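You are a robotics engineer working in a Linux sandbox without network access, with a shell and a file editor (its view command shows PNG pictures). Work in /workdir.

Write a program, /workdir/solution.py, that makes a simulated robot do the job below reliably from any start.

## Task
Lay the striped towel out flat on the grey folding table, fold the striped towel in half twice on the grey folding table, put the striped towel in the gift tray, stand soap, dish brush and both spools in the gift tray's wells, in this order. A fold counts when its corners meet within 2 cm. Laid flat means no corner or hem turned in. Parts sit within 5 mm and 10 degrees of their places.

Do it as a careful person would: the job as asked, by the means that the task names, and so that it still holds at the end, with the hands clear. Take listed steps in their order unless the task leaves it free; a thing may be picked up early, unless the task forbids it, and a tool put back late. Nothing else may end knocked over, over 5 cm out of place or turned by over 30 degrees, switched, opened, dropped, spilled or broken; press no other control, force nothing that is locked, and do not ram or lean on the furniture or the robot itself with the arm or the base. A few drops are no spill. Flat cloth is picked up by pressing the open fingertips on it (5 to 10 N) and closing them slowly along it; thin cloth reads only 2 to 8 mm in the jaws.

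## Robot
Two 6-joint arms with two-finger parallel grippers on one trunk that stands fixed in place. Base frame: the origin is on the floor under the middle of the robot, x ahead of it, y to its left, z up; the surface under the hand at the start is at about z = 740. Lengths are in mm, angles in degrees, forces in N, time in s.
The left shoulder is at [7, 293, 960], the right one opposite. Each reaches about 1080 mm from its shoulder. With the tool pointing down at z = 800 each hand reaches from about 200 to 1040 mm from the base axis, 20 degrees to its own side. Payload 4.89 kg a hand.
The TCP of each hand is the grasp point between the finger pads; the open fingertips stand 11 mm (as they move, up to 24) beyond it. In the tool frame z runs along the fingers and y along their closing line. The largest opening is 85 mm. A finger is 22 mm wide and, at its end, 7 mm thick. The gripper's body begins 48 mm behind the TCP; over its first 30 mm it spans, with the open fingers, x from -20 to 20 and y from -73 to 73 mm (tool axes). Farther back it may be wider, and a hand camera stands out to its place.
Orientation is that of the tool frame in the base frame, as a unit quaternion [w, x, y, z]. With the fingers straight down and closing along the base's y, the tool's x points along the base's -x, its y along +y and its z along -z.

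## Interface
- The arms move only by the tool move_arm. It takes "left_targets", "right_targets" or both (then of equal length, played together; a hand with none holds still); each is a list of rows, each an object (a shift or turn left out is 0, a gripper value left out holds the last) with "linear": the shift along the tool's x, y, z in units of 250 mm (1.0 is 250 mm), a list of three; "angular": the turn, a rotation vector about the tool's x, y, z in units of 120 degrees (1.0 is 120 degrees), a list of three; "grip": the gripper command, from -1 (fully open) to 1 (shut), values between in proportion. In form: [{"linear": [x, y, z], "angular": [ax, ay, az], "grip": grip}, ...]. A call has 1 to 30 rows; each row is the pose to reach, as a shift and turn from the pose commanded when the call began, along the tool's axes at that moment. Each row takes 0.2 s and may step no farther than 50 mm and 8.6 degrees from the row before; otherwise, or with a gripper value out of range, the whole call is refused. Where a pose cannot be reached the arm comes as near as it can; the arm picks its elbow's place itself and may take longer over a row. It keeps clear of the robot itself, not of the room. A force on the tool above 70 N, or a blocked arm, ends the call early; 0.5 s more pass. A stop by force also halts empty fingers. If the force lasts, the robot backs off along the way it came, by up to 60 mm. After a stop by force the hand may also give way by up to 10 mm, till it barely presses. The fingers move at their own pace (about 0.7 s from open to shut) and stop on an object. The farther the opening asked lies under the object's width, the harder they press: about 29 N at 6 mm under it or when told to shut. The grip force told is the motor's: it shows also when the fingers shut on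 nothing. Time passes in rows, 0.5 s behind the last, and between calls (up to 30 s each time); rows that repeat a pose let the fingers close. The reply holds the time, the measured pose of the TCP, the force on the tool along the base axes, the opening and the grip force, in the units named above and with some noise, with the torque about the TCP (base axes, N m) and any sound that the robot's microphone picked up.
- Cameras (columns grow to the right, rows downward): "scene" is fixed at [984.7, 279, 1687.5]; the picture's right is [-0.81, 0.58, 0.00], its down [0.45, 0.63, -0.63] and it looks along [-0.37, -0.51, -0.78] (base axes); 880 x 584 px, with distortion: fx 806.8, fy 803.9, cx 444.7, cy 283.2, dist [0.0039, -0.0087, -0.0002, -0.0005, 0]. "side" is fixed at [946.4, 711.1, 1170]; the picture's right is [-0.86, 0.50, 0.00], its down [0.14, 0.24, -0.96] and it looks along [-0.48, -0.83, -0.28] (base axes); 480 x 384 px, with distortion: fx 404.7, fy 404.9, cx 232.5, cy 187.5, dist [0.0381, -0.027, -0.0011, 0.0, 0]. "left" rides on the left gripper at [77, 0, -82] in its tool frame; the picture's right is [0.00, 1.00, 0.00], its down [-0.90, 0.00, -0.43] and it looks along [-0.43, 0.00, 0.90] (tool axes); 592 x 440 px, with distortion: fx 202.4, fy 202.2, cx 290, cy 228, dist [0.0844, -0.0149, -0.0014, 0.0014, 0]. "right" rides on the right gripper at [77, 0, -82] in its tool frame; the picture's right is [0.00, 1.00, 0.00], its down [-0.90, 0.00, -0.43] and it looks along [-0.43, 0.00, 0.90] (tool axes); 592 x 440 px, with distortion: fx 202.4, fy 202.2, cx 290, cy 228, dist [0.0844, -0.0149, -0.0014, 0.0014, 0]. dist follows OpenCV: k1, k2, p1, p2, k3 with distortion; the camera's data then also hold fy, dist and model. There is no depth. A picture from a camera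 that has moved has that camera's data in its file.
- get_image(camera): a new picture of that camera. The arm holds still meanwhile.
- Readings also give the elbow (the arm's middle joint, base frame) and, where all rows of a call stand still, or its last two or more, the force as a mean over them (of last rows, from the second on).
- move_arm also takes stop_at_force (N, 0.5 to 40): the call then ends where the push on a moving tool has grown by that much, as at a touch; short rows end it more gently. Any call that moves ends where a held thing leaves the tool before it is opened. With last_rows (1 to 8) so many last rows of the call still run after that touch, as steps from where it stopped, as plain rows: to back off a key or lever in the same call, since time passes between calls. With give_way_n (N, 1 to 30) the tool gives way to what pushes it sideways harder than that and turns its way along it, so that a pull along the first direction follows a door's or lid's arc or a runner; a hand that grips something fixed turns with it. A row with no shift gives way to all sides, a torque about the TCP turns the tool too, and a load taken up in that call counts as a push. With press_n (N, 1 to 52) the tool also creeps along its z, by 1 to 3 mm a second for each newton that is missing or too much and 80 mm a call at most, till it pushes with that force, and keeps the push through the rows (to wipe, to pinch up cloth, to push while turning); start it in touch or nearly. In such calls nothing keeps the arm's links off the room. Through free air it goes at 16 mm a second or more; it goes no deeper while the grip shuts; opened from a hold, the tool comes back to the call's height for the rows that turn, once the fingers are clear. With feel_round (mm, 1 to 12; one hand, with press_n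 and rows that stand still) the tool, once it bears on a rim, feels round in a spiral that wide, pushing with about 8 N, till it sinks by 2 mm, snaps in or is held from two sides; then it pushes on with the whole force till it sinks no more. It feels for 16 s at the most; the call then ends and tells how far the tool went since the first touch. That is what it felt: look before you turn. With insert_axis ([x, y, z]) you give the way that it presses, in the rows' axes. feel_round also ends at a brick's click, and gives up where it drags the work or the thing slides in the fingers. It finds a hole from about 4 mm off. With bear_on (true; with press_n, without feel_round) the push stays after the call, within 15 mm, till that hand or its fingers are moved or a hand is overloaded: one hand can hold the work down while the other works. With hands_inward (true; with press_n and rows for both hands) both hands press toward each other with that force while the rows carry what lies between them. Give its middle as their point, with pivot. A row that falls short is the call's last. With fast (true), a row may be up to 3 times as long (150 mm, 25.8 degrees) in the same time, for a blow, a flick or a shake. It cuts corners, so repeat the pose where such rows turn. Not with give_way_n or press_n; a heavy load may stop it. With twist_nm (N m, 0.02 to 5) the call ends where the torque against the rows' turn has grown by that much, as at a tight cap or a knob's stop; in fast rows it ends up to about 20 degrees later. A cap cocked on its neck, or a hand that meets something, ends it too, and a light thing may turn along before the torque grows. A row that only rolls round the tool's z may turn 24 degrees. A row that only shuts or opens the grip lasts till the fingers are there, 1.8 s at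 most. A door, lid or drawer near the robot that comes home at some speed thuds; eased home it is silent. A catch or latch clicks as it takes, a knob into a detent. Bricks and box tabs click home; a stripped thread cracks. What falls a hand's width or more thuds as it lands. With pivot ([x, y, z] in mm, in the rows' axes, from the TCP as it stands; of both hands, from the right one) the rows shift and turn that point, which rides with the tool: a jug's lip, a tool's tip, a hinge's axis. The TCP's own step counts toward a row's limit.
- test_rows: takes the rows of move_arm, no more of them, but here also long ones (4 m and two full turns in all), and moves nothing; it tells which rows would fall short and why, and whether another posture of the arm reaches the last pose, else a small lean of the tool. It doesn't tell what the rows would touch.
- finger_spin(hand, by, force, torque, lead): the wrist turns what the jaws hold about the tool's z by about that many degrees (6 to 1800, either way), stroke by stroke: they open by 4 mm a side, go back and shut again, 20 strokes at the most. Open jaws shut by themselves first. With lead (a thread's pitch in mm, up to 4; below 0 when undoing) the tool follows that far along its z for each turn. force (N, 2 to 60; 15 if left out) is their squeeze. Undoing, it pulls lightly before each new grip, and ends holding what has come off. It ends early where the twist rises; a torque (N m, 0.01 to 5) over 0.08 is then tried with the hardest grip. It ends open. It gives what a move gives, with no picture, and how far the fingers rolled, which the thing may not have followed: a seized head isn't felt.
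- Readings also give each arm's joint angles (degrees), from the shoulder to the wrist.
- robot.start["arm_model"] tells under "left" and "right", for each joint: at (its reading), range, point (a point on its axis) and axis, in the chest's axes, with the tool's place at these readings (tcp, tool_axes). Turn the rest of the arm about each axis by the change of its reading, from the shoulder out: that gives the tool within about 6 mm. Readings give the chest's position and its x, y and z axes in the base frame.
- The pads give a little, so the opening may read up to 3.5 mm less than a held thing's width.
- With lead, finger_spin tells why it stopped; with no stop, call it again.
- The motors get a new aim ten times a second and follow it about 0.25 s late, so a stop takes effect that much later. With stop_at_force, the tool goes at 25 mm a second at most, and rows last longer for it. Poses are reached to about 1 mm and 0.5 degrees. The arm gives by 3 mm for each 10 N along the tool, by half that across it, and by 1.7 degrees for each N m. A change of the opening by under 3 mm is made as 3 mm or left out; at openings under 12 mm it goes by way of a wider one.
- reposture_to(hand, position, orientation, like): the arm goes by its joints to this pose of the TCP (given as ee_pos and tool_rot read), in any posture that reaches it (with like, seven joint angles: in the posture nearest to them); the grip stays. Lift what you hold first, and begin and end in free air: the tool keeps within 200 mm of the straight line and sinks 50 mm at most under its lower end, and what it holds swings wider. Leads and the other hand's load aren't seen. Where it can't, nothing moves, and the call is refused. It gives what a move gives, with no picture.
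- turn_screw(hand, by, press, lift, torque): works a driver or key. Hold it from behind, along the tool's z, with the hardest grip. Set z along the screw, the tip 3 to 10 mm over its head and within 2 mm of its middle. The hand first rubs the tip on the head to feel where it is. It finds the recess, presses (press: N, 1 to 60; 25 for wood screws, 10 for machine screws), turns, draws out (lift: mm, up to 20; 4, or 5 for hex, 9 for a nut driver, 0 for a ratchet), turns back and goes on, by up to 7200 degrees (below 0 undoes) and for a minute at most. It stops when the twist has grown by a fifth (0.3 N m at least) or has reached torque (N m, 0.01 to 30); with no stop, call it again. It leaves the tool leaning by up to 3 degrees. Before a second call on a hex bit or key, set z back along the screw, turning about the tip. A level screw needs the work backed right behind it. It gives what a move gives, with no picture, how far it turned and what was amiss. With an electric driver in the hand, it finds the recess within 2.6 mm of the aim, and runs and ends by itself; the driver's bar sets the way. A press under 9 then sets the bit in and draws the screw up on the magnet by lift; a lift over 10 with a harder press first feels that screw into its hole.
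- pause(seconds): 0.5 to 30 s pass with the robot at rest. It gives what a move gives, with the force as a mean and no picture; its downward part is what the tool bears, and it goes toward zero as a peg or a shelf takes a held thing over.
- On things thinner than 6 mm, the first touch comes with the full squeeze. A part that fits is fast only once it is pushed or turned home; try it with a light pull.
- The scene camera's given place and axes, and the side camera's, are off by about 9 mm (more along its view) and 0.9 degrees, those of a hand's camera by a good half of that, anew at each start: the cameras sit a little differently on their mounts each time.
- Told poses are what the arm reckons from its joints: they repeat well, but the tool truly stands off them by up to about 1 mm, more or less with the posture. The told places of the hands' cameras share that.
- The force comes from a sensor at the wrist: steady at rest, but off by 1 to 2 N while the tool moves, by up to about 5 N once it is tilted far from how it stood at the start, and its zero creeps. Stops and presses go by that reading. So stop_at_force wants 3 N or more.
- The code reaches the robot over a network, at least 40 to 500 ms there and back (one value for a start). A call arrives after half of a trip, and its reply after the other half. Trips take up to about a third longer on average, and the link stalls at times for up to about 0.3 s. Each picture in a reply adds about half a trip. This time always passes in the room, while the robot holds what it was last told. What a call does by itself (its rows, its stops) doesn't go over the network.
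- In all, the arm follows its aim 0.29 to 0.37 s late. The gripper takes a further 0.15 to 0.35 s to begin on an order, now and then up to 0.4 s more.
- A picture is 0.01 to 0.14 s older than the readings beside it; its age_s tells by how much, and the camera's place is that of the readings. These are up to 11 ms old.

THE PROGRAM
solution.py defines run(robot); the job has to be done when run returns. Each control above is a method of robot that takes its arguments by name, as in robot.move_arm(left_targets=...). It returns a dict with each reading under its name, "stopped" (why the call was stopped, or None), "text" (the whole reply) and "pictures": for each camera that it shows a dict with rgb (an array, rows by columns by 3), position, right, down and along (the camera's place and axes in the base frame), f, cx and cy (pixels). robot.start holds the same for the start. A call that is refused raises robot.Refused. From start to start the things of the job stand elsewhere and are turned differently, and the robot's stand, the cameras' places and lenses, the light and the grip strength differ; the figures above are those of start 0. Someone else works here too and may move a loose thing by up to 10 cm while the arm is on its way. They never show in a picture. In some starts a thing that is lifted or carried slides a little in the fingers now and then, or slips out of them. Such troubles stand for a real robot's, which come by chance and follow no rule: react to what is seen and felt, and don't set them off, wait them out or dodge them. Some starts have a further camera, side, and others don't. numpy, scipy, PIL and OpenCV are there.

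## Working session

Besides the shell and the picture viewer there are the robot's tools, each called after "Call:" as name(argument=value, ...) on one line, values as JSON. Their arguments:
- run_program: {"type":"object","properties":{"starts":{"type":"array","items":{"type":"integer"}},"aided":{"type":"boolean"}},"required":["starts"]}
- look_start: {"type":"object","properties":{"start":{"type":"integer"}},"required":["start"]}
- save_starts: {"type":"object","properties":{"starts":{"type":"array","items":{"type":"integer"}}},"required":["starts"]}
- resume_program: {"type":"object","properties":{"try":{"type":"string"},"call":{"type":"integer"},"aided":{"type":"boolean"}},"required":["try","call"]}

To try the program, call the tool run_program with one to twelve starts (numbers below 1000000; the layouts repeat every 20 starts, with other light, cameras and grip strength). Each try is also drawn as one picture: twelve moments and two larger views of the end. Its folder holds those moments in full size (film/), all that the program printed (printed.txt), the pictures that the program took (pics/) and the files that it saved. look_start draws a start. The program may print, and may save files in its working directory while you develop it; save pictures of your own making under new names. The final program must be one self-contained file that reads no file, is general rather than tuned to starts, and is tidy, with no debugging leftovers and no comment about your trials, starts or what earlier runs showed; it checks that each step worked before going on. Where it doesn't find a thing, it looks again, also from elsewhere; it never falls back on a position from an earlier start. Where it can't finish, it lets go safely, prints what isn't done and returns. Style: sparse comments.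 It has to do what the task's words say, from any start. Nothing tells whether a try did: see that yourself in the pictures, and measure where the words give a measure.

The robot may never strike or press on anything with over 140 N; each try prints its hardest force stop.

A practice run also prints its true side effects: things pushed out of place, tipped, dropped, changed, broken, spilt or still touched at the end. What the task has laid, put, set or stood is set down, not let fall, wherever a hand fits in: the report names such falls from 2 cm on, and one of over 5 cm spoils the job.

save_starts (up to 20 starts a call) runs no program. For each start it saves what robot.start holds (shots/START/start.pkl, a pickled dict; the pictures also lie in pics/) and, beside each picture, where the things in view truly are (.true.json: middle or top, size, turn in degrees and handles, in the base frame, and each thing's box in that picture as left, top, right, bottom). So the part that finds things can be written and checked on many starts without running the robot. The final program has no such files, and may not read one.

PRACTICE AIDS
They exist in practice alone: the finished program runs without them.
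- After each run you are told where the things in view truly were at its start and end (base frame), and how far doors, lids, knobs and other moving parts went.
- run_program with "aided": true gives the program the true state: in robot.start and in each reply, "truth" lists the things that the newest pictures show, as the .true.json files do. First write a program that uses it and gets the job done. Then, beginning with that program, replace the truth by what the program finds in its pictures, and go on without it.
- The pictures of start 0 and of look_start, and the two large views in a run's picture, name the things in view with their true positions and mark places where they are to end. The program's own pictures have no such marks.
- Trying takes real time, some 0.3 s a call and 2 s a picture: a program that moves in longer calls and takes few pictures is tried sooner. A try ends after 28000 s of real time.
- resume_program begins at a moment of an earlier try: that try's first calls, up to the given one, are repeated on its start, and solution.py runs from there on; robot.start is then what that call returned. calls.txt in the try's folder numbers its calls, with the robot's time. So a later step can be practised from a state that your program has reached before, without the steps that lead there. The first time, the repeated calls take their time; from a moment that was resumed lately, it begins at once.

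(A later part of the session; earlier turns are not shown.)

Call:
run_program(starts=[60,61,62,64,65,66,67,68,69,71,74,75], aided=true)

```text
start 60: the program did not end by itself; ended at 603 s after 288 calls; force stops 0; side effects: none; picture: runs/051_start60/film.png
truly, at the start (base frame, mm): striped towel middle [558.0, -15.0, 760.0], its own corners [[542.0, 93.0, 741.0], [626.0, -5.0, 741.0], [462.0, -39.0, 741.0], [627.0, 32.0, 744.0]], 19% lying open; grey folding table top [688.0, 53.0, 740.0], turned -90.0 degrees; gift tray top [508.0, -312.0, 745.0], turned -90.0 degrees; round soap middle [530.0, -500.0, 757.0], turned -119.0 degrees; dish brush middle [844.0, -483.0, 771.0], turned 74.0 degrees; yarn spool middle [667.0, -541.0, 765.0], turned -45.0 degrees; yarn spool middle [864.0, -356.0, 765.0], turned -21.0 degrees; gift tray middle [542.0, -312.0, 752.0], turned -90.0 degrees
truly, at the end (base frame, mm): striped towel middle [558.0, 87.0, 743.0], its own corners [[428.0, 184.0, 752.0], [427.0, 183.0, 741.0], [694.0, 179.0, 741.0], [687.0, 183.0, 742.0]], 51% lying open; grey folding table top [688.0, 53.0, 740.0], turned -90.0 degrees; gift tray top [508.0, -312.0, 745.0], turned -90.0 degrees; round soap middle [530.0, -500.0, 757.0], turned -119.0 degrees; dish brush middle [844.0, -483.0, 771.0], turned 74.0 degrees; yarn spool middle [667.0, -541.0, 765.0], turned -45.0 degrees; yarn spool middle [864.0, -356.0, 765.0], turned -21.0 degrees; yellow baby jumper middle [878.0, 429.0, 765.0], its own corners (two of the hem, then the upper outer ends) [[837.0, 500.0, 742.0], [944.0, 318.0, 745.0], [929.0, 458.0, 744.0], [921.0, 457.0, 741.0]], the middle of its top edge [915.0, 485.0, 755.0], 21% lying open; gift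 tray middle [542.0, -312.0, 752.0], turned -90.0 degrees
truly, parts that move: right window handle turns from 0 (shut) to 90 (open) degrees: 0 at the start, 0 to 0 on the way, 0 at the end
VARIANT 4
a move ended early (fell short)
FLAT 558 2.5 (4.5, 1.5) (66, 10)
F1 du [1. 4.] top longer [-1. -7.] z [11.  1.] [0. 0.] top 12.0

start 61: the program ran to its end; ended at 1008 s after 522 calls; force stops 0; side effects: none; picture: runs/051_start61/film.png
truly, at the start (base frame, mm): striped towel middle [583.0, 37.0, 765.0], its own corners [[544.0, 165.0, 741.0], [637.0, 73.0, 741.0], [491.0, -15.0, 760.0], [664.0, 56.0, 741.0]], 21% lying open; grey folding table top [738.0, 103.0, 740.0], turned -90.0 degrees; gift tray top [558.0, -262.0, 745.0], turned -90.0 degrees; round soap middle [782.0, -384.0, 757.0], turned -3.0 degrees; dish brush middle [697.0, -489.0, 771.0], turned 167.0 degrees; yarn spool middle [510.0, -518.0, 765.0], turned 41.0 degrees; yarn spool middle [568.0, -479.0, 765.0], turned 11.0 degrees; gift tray middle [592.0, -262.0, 752.0], turned -90.0 degrees
truly, at the end (base frame, mm): striped towel middle [591.0, 128.0, 744.0], its own corners [[651.0, 223.0, 741.0], [664.0, 214.0, 741.0], [649.0, 228.0, 746.0], [639.0, 227.0, 752.0]], 27% lying open; grey folding table top [738.0, 103.0, 740.0], turned -90.0 degrees; gift tray top [558.0, -262.0, 745.0], turned -90.0 degrees; round soap middle [782.0, -384.0, 757.0], turned -3.0 degrees; dish brush middle [697.0, -489.0, 771.0], turned 167.0 degrees; yarn spool middle [510.0, -518.0, 765.0], turned 41.0 degrees; yarn spool middle [568.0, -479.0, 765.0], turned 11.0 degrees; gift tray middle [592.0, -262.0, 752.0], turned -90.0 degrees; yellow baby jumper middle [928.0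, 479.0, 765.0], its own corners (two of the hem, then the upper outer ends) [[886.0, 550.0, 742.0], [993.0, 369.0, 745.0], [979.0, 508.0, 744.0], [970.0, 507.0, 741.0]], the middle of its top edge [965.0, 536.0, 755.0], 21% lying open
VARIANT 7
FLAT 246 2.5 (4.5, 1.5) (78, 10)
F1 du [0. 4.] top longer [3. 0.] z [ 3. 10.] [1. 4.] top 12.0
F2 [[-18,14,0],[17,-9,0],[17,-8,6],[-15,2,9]] max 42 top 768 w 50.0 85.1
FLAT 915 4 (4.5, 1.5) (66, 10)
F1 du [6. 2.] top longer [3. 0.] z [ 1. 14.] [0. 7.] top 16.0
F2 [[0,0,0],[13,-9,0],[-2,5,5],[-12,4,11]] max 30 top 756 w 50.0 85.1

start 62: the program ran to its end; ended at 654 s after 311 calls; force stops 0; side effects: none; picture: runs/051_start62/film.png
truly, at the start (base frame, mm): striped towel middle [537.0, 15.0, 762.0], its own corners [[460.0, 127.0, 741.0], [566.0, 61.0, 741.0], [478.0, -38.0, 756.0], [626.0, 54.0, 742.0]], 22% lying open; grey folding table top [688.0, 53.0, 740.0], turned -90.0 degrees; gift tray top [508.0, -312.0, 745.0], turned -90.0 degrees; round soap middle [749.0, -568.0, 757.0], turned 105.0 degrees; dish brush middle [601.0, -586.0, 771.0], turned -84.0 degrees; yarn spool middle [527.0, -500.0, 765.0], turned -33.0 degrees; yarn spool middle [894.0, -323.0, 765.0], turned -30.0 degrees; gift tray middle [542.0, -312.0, 752.0], turned -90.0 degrees
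truly, at the end (base frame, mm): striped towel middle [610.0, 46.0, 748.0], its own corners [[637.0, 177.0, 747.0], [660.0, 68.0, 741.0], [613.0, 46.0, 741.0], [650.0, 171.0, 741.0]], 33% lying open; grey folding table top [688.0, 53.0, 740.0], turned -90.0 degrees; gift tray top [508.0, -312.0, 745.0], turned -90.0 degrees; round soap middle [749.0, -568.0, 757.0], turned 105.0 degrees; dish brush middle [601.0, -586.0, 771.0], turned -84.0 degrees; yarn spool middle [527.0, -500.0, 765.0], turned -33.0 degrees; yarn spool middle [894.0, -323.0, 765.0], turned -30.0 degrees; gift tray middle [542.0, -312.0, 752.0], turned -90.0 degrees
truly, parts that move: right window handle turns from 0 (shut) to 90 (open) degrees: 0 at the start, 0 to 0 on the way, 0 at the end
VARIANT 3
FLAT 561 2.5 (3.5, 3.5) (78, 10)
F1 du [5. 4.] top longer [-6.  4.] z [4. 5.] [0. 2.] top 10.0
F2 [[-3,62,6],[20,-48,0],[-27,-70,0],[10,56,0]] max 133 top 788 w 49.9 85.1

start 64: the program ran to its end; ended at 995 s after 362 calls; force stops 0; side effects: none; picture: runs/051_start64/film.png
truly, at the start (base frame, mm): striped towel middle [488.0, 21.0, 760.0], its own corners [[451.0, 143.0, 741.0], [535.0, 71.0, 741.0], [397.0, -31.0, 762.0], [589.0, 65.0, 741.0]], 27% lying open; grey folding table top [688.0, 103.0, 740.0], turned -90.0 degrees; gift tray top [508.0, -262.0, 745.0], turned -90.0 degrees; round soap middle [760.0, -429.0, 757.0], turned 94.0 degrees; dish brush middle [665.0, -501.0, 771.0], turned 72.0 degrees; yarn spool middle [390.0, -474.0, 765.0], turned 177.0 degrees; yarn spool middle [509.0, -494.0, 765.0], turned 98.0 degrees; gift tray middle [542.0, -262.0, 752.0], turned -90.0 degrees
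truly, at the end (base frame, mm): striped towel middle [561.0, 127.0, 742.0], its own corners [[430.0, -73.0, 744.0], [430.0, 322.0, 743.0], [694.0, 322.0, 741.0], [673.0, -49.0, 759.0]], 98% lying open; grey folding table top [688.0, 103.0, 740.0], turned -90.0 degrees; gift tray top [508.0, -262.0, 745.0], turned -90.0 degrees; round soap middle [760.0, -429.0, 757.0], turned 94.0 degrees; dish brush middle [665.0, -501.0, 771.0], turned 72.0 degrees; yarn spool middle [390.0, -474.0, 765.0], turned 177.0 degrees; yarn spool middle [509.0, -494.0, 765.0], turned 98.0 degrees; gift tray middle [542.0, -262.0, 752.0], turned -90.0 degrees
VARIANT 6
FLAT 265 4 (3.5, 3.5) (78, 10)
F1 du [5. 1.] top longer [-7.  2.] z [ 4. 10.] [2. 0.] top 15.0
F2 [[-9,3,14],[-4,-1,5],[17,-4,0],[-4,2,0]] max 30 top 762 w 50.0 85.1
time cap

start 65: the program ran to its end; ended at 869 s after 392 calls; force stops 0; side effects: none; picture: runs/051_start65/film.png
truly, at the start (base frame, mm): striped towel middle [613.0, 53.0, 764.0], its own corners [[554.0, 149.0, 741.0], [664.0, 82.0, 741.0], [523.0, -2.0, 741.0], [615.0, 146.0, 763.0]], 19% lying open; grey folding table top [738.0, 103.0, 740.0], turned -90.0 degrees; gift tray top [558.0, -262.0, 745.0], turned -90.0 degrees; round soap middle [822.0, -436.0, 757.0], turned 140.0 degrees; dish brush middle [583.0, -441.0, 771.0], turned -10.0 degrees; yarn spool middle [517.0, -545.0, 765.0], turned -147.0 degrees; yarn spool middle [750.0, -428.0, 765.0], turned -102.0 degrees; gift tray middle [592.0, -262.0, 752.0], turned -90.0 degrees
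truly, at the end (base frame, mm): striped towel middle [603.0, 110.0, 750.0], its own corners [[663.0, 130.0, 741.0], [647.0, 218.0, 756.0], [643.0, 220.0, 754.0], [709.0, 120.0, 743.0]], 28% lying open; grey folding table top [738.0, 103.0, 740.0], turned -90.0 degrees; gift tray top [558.0, -262.0, 745.0], turned -90.0 degrees; round soap middle [822.0, -436.0, 757.0], turned 140.0 degrees; dish brush middle [583.0, -441.0, 771.0], turned -10.0 degrees; yarn spool middle [517.0, -545.0, 765.0], turned -147.0 degrees; yarn spool middle [750.0, -428.0, 765.0], turned -102.0 degrees; gift tray middle [592.0, -262.0, 752.0], turned -90.0 degrees; yellow baby jumper middle [928.0, 479.0, 765.0], its own corners (two of the hem, then the upper outer ends) [[887.0, 550.0, 742.0], [994.0, 368.0, 745.0], [979.0, 508.0, 744.0], [971.0, 507.0, 741.0]], the middle of its top edge [965.0, 535.0, 755.0], 21% lying open
VARIANT 10
FLAT 194 4 (4.5, 1.5) (78, 10)
F1 du [ 2. -2.] top longer [-6.  5.] z [2. 4.] [0. 0.] top 11.0
F2 [[-11,10,6],[0,1,2],[23,-15,0],[-13,4,0]] max 43 top 774 w 50.3 85.0
FLAT 778 2.5 (4.5, 1.5) (78, 10)
F1 du [4. 3.] top longer [-7.  5.] z [0. 2.] [1. 0.] top 13.0
F2 [[-2,-42,0],[-18,46,15],[-22,48,13],[44,-52,2]] max 120 top 777 w 50.3 85.0

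start 66: the program did not end by itself; ended at 433 s after 225 calls; force stops 0; side effects: towel is still touched; picture: runs/051_start66/film.png
truly, at the start (base frame, mm): striped towel middle [473.0, 77.0, 766.0], its own corners [[435.0, 194.0, 741.0], [527.0, 121.0, 741.0], [378.0, -21.0, 753.0], [488.0, 140.0, 786.0]], 21% lying open; grey folding table top [688.0, 103.0, 740.0], turned -90.0 degrees; gift tray top [508.0, -262.0, 745.0], turned -90.0 degrees; round soap middle [685.0, -525.0, 757.0], turned 175.0 degrees; dish brush middle [557.0, -495.0, 771.0], turned 165.0 degrees; yarn spool middle [424.0, -516.0, 765.0], turned 87.0 degrees; yarn spool middle [372.0, -435.0, 765.0], turned -117.0 degrees; gift tray middle [542.0, -262.0, 752.0], turned -90.0 degrees
truly, at the end (base frame, mm): striped towel middle [563.0, 125.0, 742.0], its own corners [[426.0, 305.0, 741.0], [435.0, -59.0, 741.0], [698.0, -58.0, 746.0], [693.0, 306.0, 744.0]], 92% lying open; grey folding table top [688.0, 103.0, 740.0], turned -90.0 degrees; gift tray top [508.0, -262.0, 745.0], turned -90.0 degrees; round soap middle [685.0, -525.0, 757.0], turned 175.0 degrees; dish brush middle [557.0, -495.0, 771.0], turned 165.0 degrees; yarn spool middle [424.0, -516.0, 765.0], turned 87.0 degrees; yarn spool middle [372.0, -435.0, 765.0], turned -117.0 degrees; yellow baby jumper middle [878.0, 479.0, 765.0], its own corners (two of the hem, then the upper outer ends) [[837.0, 550.0, 742.0], [944.0, 368.0, 745.0], [929.0, 508.0, 744.0], [921.0, 507.0, 741.0]], the middle of its top edge [915.0, 535.0, 755.0], 21% lying open; gift tray middle [542.0, -262.0, 752.0], turned -90.0 degrees
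VARIANT 9
FLAT 187 2.5 (3.5, 3.5) (66, 10)
F1 du [ 1. -1.] top longer [ 3. -5.] z [1. 4.] [0. 0.] top 10.0
F2 [[-14,4,0],[0,0,0],[14,-4,0],[2,-2,7]] max 29 top 759 w 50.4 85.2
FLAT 417 4 (4.5, 1.5) (78, 10)

start 67: the program ran to its end; ended at 1122 s after 445 calls; force stops 0; side effects: none; picture: runs/051_start67/film.png
truly, at the start (base frame, mm): striped towel middle [447.0, 17.0, 761.0], its own corners [[352.0, 93.0, 741.0], [469.0, 75.0, 741.0], [401.0, -38.0, 755.0], [473.0, 103.0, 742.0]], 24% lying open; grey folding table top [638.0, 53.0, 740.0], turned -90.0 degrees; gift tray top [458.0, -312.0, 745.0], turned -90.0 degrees; round soap middle [598.0, -587.0, 757.0], turned -42.0 degrees; dish brush middle [496.0, -564.0, 771.0], turned 122.0 degrees; yarn spool middle [387.0, -500.0, 765.0], turned -5.0 degrees; yarn spool middle [768.0, -408.0, 765.0], turned 103.0 degrees; gift tray middle [492.0, -312.0, 752.0], turned -90.0 degrees
truly, at the end (base frame, mm): striped towel middle [585.0, 75.0, 746.0], its own corners [[658.0, 160.0, 741.0], [640.0, 166.0, 759.0], [650.0, 169.0, 742.0], [656.0, 157.0, 741.0]], 26% lying open; grey folding table top [638.0, 53.0, 740.0], turned -90.0 degrees; gift tray top [458.0, -312.0, 745.0], turned -90.0 degrees; round soap middle [598.0, -587.0, 757.0], turned -42.0 degrees; dish brush middle [496.0, -564.0, 771.0], turned 122.0 degrees; yarn spool middle [387.0, -500.0, 765.0], turned -5.0 degrees; yarn spool middle [768.0, -408.0, 765.0], turned 103.0 degrees; gift tray middle [492.0, -312.0, 752.0], turned -90.0 degrees; yellow baby jumper middle [828.0, 429.0, 765.0], its own corners (two of the hem, then the upper outer ends) [[786.0, 500.0, 742.0], [893.0, 319.0, 745.0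], [879.0, 458.0, 744.0], [870.0, 457.0, 741.0]], the middle of its top edge [865.0, 486.0, 755.0], 21% lying open
VARIANT 2
FLAT 1024 4 (4.5, 1.5) (78, 10)
F1 du [6. 2.] top longer [ 9. -8.] z [ 0. 18.] [0. 0.] top 19.0
F2 [[7,-3,0],[-11,3,18],[-1,6,1],[5,-6,0]] max 26 top 765 w 50.1 85.2

start 68: the program ran to its end; ended at 937 s after 393 calls; force stops 0; side effects: none; picture: runs/051_start68/film.png
truly, at the start (base frame, mm): striped towel middle [596.0, 103.0, 760.0], its own corners [[502.0, 185.0, 741.0], [617.0, 165.0, 741.0], [560.0, 25.0, 741.0], [629.0, 169.0, 742.0]], 25% lying open; grey folding table top [738.0, 103.0, 740.0], turned -90.0 degrees; gift tray top [558.0, -262.0, 745.0], turned -90.0 degrees; round soap middle [700.0, -461.0, 757.0], turned 89.0 degrees; dish brush middle [625.0, -488.0, 771.0], turned 24.0 degrees; yarn spool middle [537.0, -507.0, 765.0], turned 150.0 degrees; yarn spool middle [459.0, -421.0, 765.0], turned 4.0 degrees; gift tray middle [592.0, -262.0, 752.0], turned -90.0 degrees
truly, at the end (base frame, mm): striped towel middle [599.0, 112.0, 749.0], its own corners [[658.0, 166.0, 742.0], [648.0, 218.0, 741.0], [644.0, 221.0, 748.0], [696.0, 140.0, 741.0]], 29% lying open; grey folding table top [738.0, 103.0, 740.0], turned -90.0 degrees; gift tray top [558.0, -262.0, 745.0], turned -90.0 degrees; round soap middle [700.0, -461.0, 757.0], turned 89.0 degrees; dish brush middle [625.0, -488.0, 771.0], turned 24.0 degrees; yarn spool middle [537.0, -507.0, 765.0], turned 150.0 degrees; yarn spool middle [459.0, -421.0, 765.0], turned 4.0 degrees; gift tray middle [592.0, -262.0, 752.0], turned -90.0 degrees; yellow baby jumper middle [928.0, 479.0, 765.0], its own corners (two of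 the hem, then the upper outer ends) [[887.0, 550.0, 742.0], [994.0, 368.0, 745.0], [979.0, 508.0, 744.0], [971.0, 507.0, 741.0]], the middle of its top edge [965.0, 535.0, 755.0], 21% lying open
VARIANT 5
FLAT 162 2.5 (4.5, 1.5) (66, 10)
F1 du [3. 0.] top longer [ 3. -3.] z [1. 4.] [0. 0.] top 11.0
F2 [[3,1,3],[-7,2,8],[-6,4,0],[10,-8,0]] max 21 top 764 w 50.0 85.2
FLAT 838 4 (3.5, 3.5) (78, 10)
F1 du [-3.  7.] top longer [-10.   3.] z [13.  2.] [1. 1.] top 24.0
F2 [[-4,-20,1],[-14,32,0],[-18,35,7],[34,-46,0]] max 97 top 770 w 50.0 85.2

start 69: the program ran to its end; ended at 684 s after 261 calls; force stops 0; side effects: none; picture: runs/051_start69/film.png
truly, at the start (base frame, mm): striped towel middle [579.0, -20.0, 762.0], its own corners [[502.0, 84.0, 741.0], [603.0, 45.0, 741.0], [506.0, -117.0, 747.0], [662.0, 24.0, 741.0]], 23% lying open; grey folding table top [738.0, 103.0, 740.0], turned -90.0 degrees; gift tray top [558.0, -262.0, 745.0], turned -90.0 degrees; round soap middle [860.0, -472.0, 757.0], turned 157.0 degrees; dish brush middle [774.0, -472.0, 771.0], turned 66.0 degrees; yarn spool middle [621.0, -457.0, 765.0], turned -164.0 degrees; yarn spool middle [426.0, -507.0, 765.0], turned -87.0 degrees; gift tray middle [592.0, -262.0, 752.0], turned -90.0 degrees
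truly, at the end (base frame, mm): striped towel middle [589.0, 126.0, 745.0], its own corners [[640.0, 224.0, 741.0], [668.0, 213.0, 744.0], [646.0, 222.0, 747.0], [646.0, 223.0, 751.0]], 27% lying open; grey folding table top [738.0, 103.0, 740.0], turned -90.0 degrees; gift tray top [558.0, -262.0, 745.0], turned -90.0 degrees; round soap middle [860.0, -472.0, 757.0], turned 157.0 degrees; dish brush middle [774.0, -472.0, 771.0], turned 66.0 degrees; yarn spool middle [621.0, -457.0, 765.0], turned -164.0 degrees; yarn spool middle [426.0, -507.0, 765.0], turned -87.0 degrees; gift tray middle [592.0, -262.0, 752.0], turned -90.0 degrees; yellow baby jumper middle [928.0, 479.0, 765.0], its own corners (two of the hem, then the upper outer ends) [[886.0, 550.0, 742.0], [993.0, 369.0, 745.0], [979.0, 508.0, 744.0], [970.0, 507.0, 741.0]], the middle of its top edge [965.0, 536.0, 755.0], 21% lying open
VARIANT 11
FLAT 237 2.5 (4.5, 1.5) (78, 10)
F1 du [2. 6.] top longer [ 3. -5.] z [3. 1.] [1. 0.] top 11.0
F2 [[-8,9,0],[4,3,0],[10,-10,1],[-6,-2,6]] max 26 top 764 w 50.8 85.3
FLAT 554 4 (3.5, 3.5) (66, 10)
F1 du [-1.  1.] top longer [-0.  1.] z [6. 4.] [0. 2.] top 12.0
F2 [[-10,4,0],[18,-8,3],[-4,2,6],[-4,2,10]] max 30 top 760 w 50.0 85.3

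start 71: the program ran to its end; ended at 637 s after 272 calls; force stops 0; side effects: none; picture: runs/051_start71/film.png
truly, at the start (base frame, mm): striped towel middle [518.0, 6.0, 762.0], its own corners [[488.0, 132.0, 741.0], [568.0, 45.0, 741.0], [446.0, -28.0, 750.0], [547.0, 80.0, 774.0]], 25% lying open; grey folding table top [688.0, 103.0, 740.0], turned -90.0 degrees; gift tray top [508.0, -262.0, 745.0], turned -90.0 degrees; round soap middle [736.0, -474.0, 757.0], turned -164.0 degrees; dish brush middle [518.0, -532.0, 771.0], turned -169.0 degrees; yarn spool middle [383.0, -456.0, 765.0], turned 178.0 degrees; yarn spool middle [502.0, -453.0, 765.0], turned -135.0 degrees; gift tray middle [542.0, -262.0, 752.0], turned -90.0 degrees
truly, at the end (base frame, mm): striped towel middle [599.0, 111.0, 747.0], its own corners [[638.0, 223.0, 745.0], [699.0, 149.0, 741.0], [649.0, 164.0, 741.0], [637.0, 227.0, 744.0]], 31% lying open; grey folding table top [688.0, 103.0, 740.0], turned -90.0 degrees; gift tray top [508.0, -262.0, 745.0], turned -90.0 degrees; round soap middle [736.0, -474.0, 757.0], turned -164.0 degrees; dish brush middle [518.0, -532.0, 771.0], turned -169.0 degrees; yarn spool middle [383.0, -456.0, 765.0], turned 178.0 degrees; yarn spool middle [502.0, -453.0, 765.0], turned -135.0 degrees; gift tray middle [542.0, -262.0, 752.0], turned -90.0 degrees; yellow baby jumper middle [878.0, 479.0, 765.0], its own corners (two of the hem, then the upper outer ends) [[836.0, 550.0, 742.0], [943.0, 369.0, 745.0], [929.0, 508.0, 744.0], [920.0, 507.0, 741.0]], the middle of its top edge [915.0, 536.0, 755.0], 21% lying open
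VARIANT 1
FLAT 170 2.5 (4.5, 1.5) (66, 10)
F1 du [6. 0.] top longer [-7.  7.] z [2. 4.] [7. 0.] top 12.0
F2 [[0,4,9],[-2,3,5],[10,-7,0],[-10,0,0]] max 21 top 756 w 50.3 85.1
FLAT 505 4 (4.5, 1.5) (78, 10)
F1 du [15.  1.] top longer [-3.  5.] z [9. 2.] [13.  0.] top 14.0
F2 [[-18,32,4],[43,-42,0],[-7,-27,0],[-19,36,3]] max 100 top 781 w 50.0 85.1

start 74: the program did not end by itself; ended at 518 s after 243 calls; force stops 0; side effects: none; picture: runs/051_start74/film.png
truly, at the start (base frame, mm): striped towel middle [521.0, 50.0, 761.0], its own corners [[480.0, 169.0, 741.0], [570.0, 93.0, 741.0], [422.0, -39.0, 757.0], [588.0, 82.0, 741.0]], 24% lying open; grey folding table top [638.0, 103.0, 740.0], turned -90.0 degrees; gift tray top [458.0, -262.0, 745.0], turned -90.0 degrees; round soap middle [609.0, -467.0, 757.0], turned 44.0 degrees; dish brush middle [699.0, -271.0, 771.0], turned 170.0 degrees; yarn spool middle [524.0, -466.0, 765.0], turned -144.0 degrees; yarn spool middle [444.0, -507.0, 765.0], turned 44.0 degrees; gift tray middle [492.0, -262.0, 752.0], turned -90.0 degrees
truly, at the end (base frame, mm): striped towel middle [560.0, 118.0, 743.0], its own corners [[416.0, -60.0, 741.0], [447.0, 298.0, 741.0], [683.0, 311.0, 745.0], [679.0, -82.0, 741.0]], 91% lying open; grey folding table top [638.0, 103.0, 740.0], turned -90.0 degrees; gift tray top [458.0, -262.0, 745.0], turned -90.0 degrees; round soap middle [609.0, -467.0, 757.0], turned 44.0 degrees; dish brush middle [699.0, -271.0, 771.0], turned 170.0 degrees; yarn spool middle [524.0, -466.0, 765.0], turned -144.0 degrees; yarn spool middle [444.0, -507.0, 765.0], turned 44.0 degrees; yellow baby jumper middle [828.0, 479.0, 765.0], its own corners (two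 of the hem, then the upper outer ends) [[787.0, 550.0, 742.0], [894.0, 368.0, 745.0], [879.0, 508.0, 744.0], [871.0, 507.0, 741.0]], the middle of its top edge [865.0, 535.0, 755.0], 21% lying open; gift tray middle [492.0, -262.0, 752.0], turned -90.0 degrees
VARIANT 0
FLAT 201 4 (3.5, 3.5) (66, 10)
F1 du [ 5. -1.] top longer [-9.  6.] z [7. 2.] [2. 0.] top 12.0
F2 [[-18,-2,0],[-12,-9,1],[8,13,6],[22,-1,0]] max 41 top 779 w 50.0 85.3

start 75: the program ran to its end; ended at 739 s after 277 calls; force stops 0; side effects: none; picture: runs/051_start75/film.png
truly, at the start (base frame, mm): striped towel middle [533.0, 42.0, 762.0], its own corners [[499.0, 159.0, 741.0], [579.0, 83.0, 741.0], [474.0, 18.0, 754.0], [602.0, 44.0, 741.0]], 22% lying open; grey folding table top [688.0, 103.0, 740.0], turned -90.0 degrees; gift tray top [508.0, -262.0, 745.0], turned -90.0 degrees; round soap middle [512.0, -527.0, 757.0], turned 50.0 degrees; dish brush middle [812.0, -272.0, 771.0], turned 70.0 degrees; yarn spool middle [606.0, -437.0, 765.0], turned 139.0 degrees; yarn spool middle [778.0, -389.0, 765.0], turned -159.0 degrees; gift tray middle [542.0, -262.0, 752.0], turned -90.0 degrees
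truly, at the end (base frame, mm): striped towel middle [592.0, 123.0, 745.0], its own corners [[670.0, 207.0, 741.0], [657.0, 215.0, 756.0], [650.0, 219.0, 741.0], [651.0, 207.0, 742.0]], 27% lying open; grey folding table top [688.0, 103.0, 740.0], turned -90.0 degrees; gift tray top [508.0, -262.0, 745.0], turned -90.0 degrees; round soap middle [512.0, -527.0, 757.0], turned 50.0 degrees; dish brush middle [812.0, -272.0, 771.0], turned 70.0 degrees; yarn spool middle [606.0, -437.0, 765.0], turned 139.0 degrees; yarn spool middle [778.0, -389.0, 765.0], turned -159.0 degrees; gift tray middle [542.0, -262.0, 752.0], turned -90.0 degrees; yellow baby jumper middle [878.0, 479.0, 765.0], its own corners (two of the hem, then the upper outer ends) [[837.0, 550.0, 742.0], [944.0, 368.0, 745.0], [929.0, 508.0, 744.0], [921.0, 507.0, 741.0]], the middle of its top edge [915.0, 535.0, 755.0], 21% lying open
VARIANT 8
FLAT 629 4 (4.5, 1.5) (66, 10)
F1 du [12.  6.] top longer [ 7. -5.] z [0. 7.] [2. 0.] top 15.0
F2 [[13,-5,0],[0,3,15],[-7,7,0],[-6,-5,1]] max 23 top 763 w 50.3 85.3
```

```bash
cd /workdir; ls runs | tail -1; python3 dev/f4.py 051
```

```text
051_start75
               F1 du n/f, dv n/f | nest B T | ev eu | du B T | z OB IB IT OT | xy 3d
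051_61 7          0   4    3   0 |  35  32 |   2  -6 |  23  10 |   0  0  6  9 |  42  42
051_61 7          6   2    3   0 |  13  10 | -14   9 |   9  -1 |   0  0  5 11 |  28  30
051_62 3          5   4   -6   4 | -37  23 |  17  14 | 125 109 |   0  0  0  6 | 133 133
051_64 6          5   1   -7   2 |  21   5 | -13   2 |   6   4 |   0  0  5 14 |  27  30
051_65 10         2  -2   -6   5 |  36  11 | -10  11 |  19   9 |   0  0  2  6 |  42  43
051_65 10         4   3   -7   5 |  16  66 |  21  -4 |  88 100 |  15  0  2 13 | 120 120
051_66 9          1  -1    3  -5 |  14  12 |  15  -5 |   4   2 |   0  0  0  7 |  29  29
051_67 2          6   2    9  -8 |   6  18 |  -4   0 |  12   6 |   1  0  0 18 |  19  26
051_68 5          3   0    3  -3 |  16  10 |  -4   4 |  12   1 |   0  0  3  8 |  20  21
051_68 5         -3   7  -10   3 |  10  52 |  17 -12 |  52  81 |   0  1  0  7 |  96  97
051_69 11         2   6    3  -5 |  12  16 |   3 -12 |   6   8 |   0  0  1  6 |  25  26
051_69 11        -1   1    0   1 |  28   0 |  -8   4 |  11   1 |   0  3  6 10 |  30  30
051_71 1          6   0   -7   7 |  20  -2 |  -1   7 |   7   1 |   0  0  5  9 |  21  21
051_71 1         15   1   -3   5 |  12  61 |  26 -10 |  63  74 |   3  0  0  4 | 100 100
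051_74 0          5  -1   -9   6 |  -6  14 |  31  12 |  -7  14 |   1  0  0  6 |  41  41
051_75 8         12   6    7  -5 |   1  13 |  13  -2 |  12   8 |   0  1  0 15 |  23  23
mean              4   2    0  -0 |  16  12 |   1   2 |  10   5 |   0  0  3 10 |  29  30
sd                3   3    6   5 |  12   8 |  13   7 |   7   4 |   0  1  2  4 |   8   7
```

```bash
cd /workdir && ls && wc -l src/*.py dev/*.py | tail -60 && cat dev/build.sh
```

```text
__pycache__
dev
pics
runs
shots
solution.py
src
src_bak_042
start0
view
     4 dev/e15.py
    13 dev/e16.py
    28 dev/e17.py
    15 dev/e2.py
    18 dev/e3.py
    26 dev/e4.py
    38 dev/e5.py
    40 dev/e6.py
    18 dev/e7.py
    19 dev/e8.py
    27 dev/e9.py
    10 dev/f1.py
    12 dev/f2.py
    10 dev/f3.py
    24 dev/f4.py
    16 dev/f5.py
    28 dev/fake.py
    16 dev/fl.py
    14 dev/folds.py
    50 dev/kin.py
    20 dev/lays.py
    41 dev/lib.py
    19 dev/lint.py
    14 dev/lv.py
    16 dev/mont.py
     8 dev/notes.py
    20 dev/p1.py
    12 dev/p2.py
    14 dev/p3.py
    19 dev/p4.py
     6 dev/p5.py
    23 dev/p6.py
    13 dev/pz.py
    16 dev/stack.py
    30 dev/t1.py
    21 dev/t10.py
    11 dev/t11.py
     5 dev/t12.py
    10 dev/t13.py
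     4 dev/t14.py
    14 dev/t15.py
    14 dev/t15b.py
    16 dev/t16.py
    13 dev/t17.py
     8 dev/t18.py
    12 dev/t19.py
    16 dev/t2.py
    14 dev/t20.py
    21 dev/t21.py
    16 dev/t3.py
    67 dev/t4.py
    18 dev/t5.py
    13 dev/t6.py
    10 dev/t7.py
     6 dev/t8.py
     8 dev/t9.py
     5 dev/tt.py
    18 dev/vis0.py
    70 dev/x2.py
  2852 total
#!/bin/sh
cd /workdir; cat src/*.py dev/debug.py "$@" > solution.py; python3 -m py_compile solution.py && wc -l solution.py
python3 dev/lint.py
```

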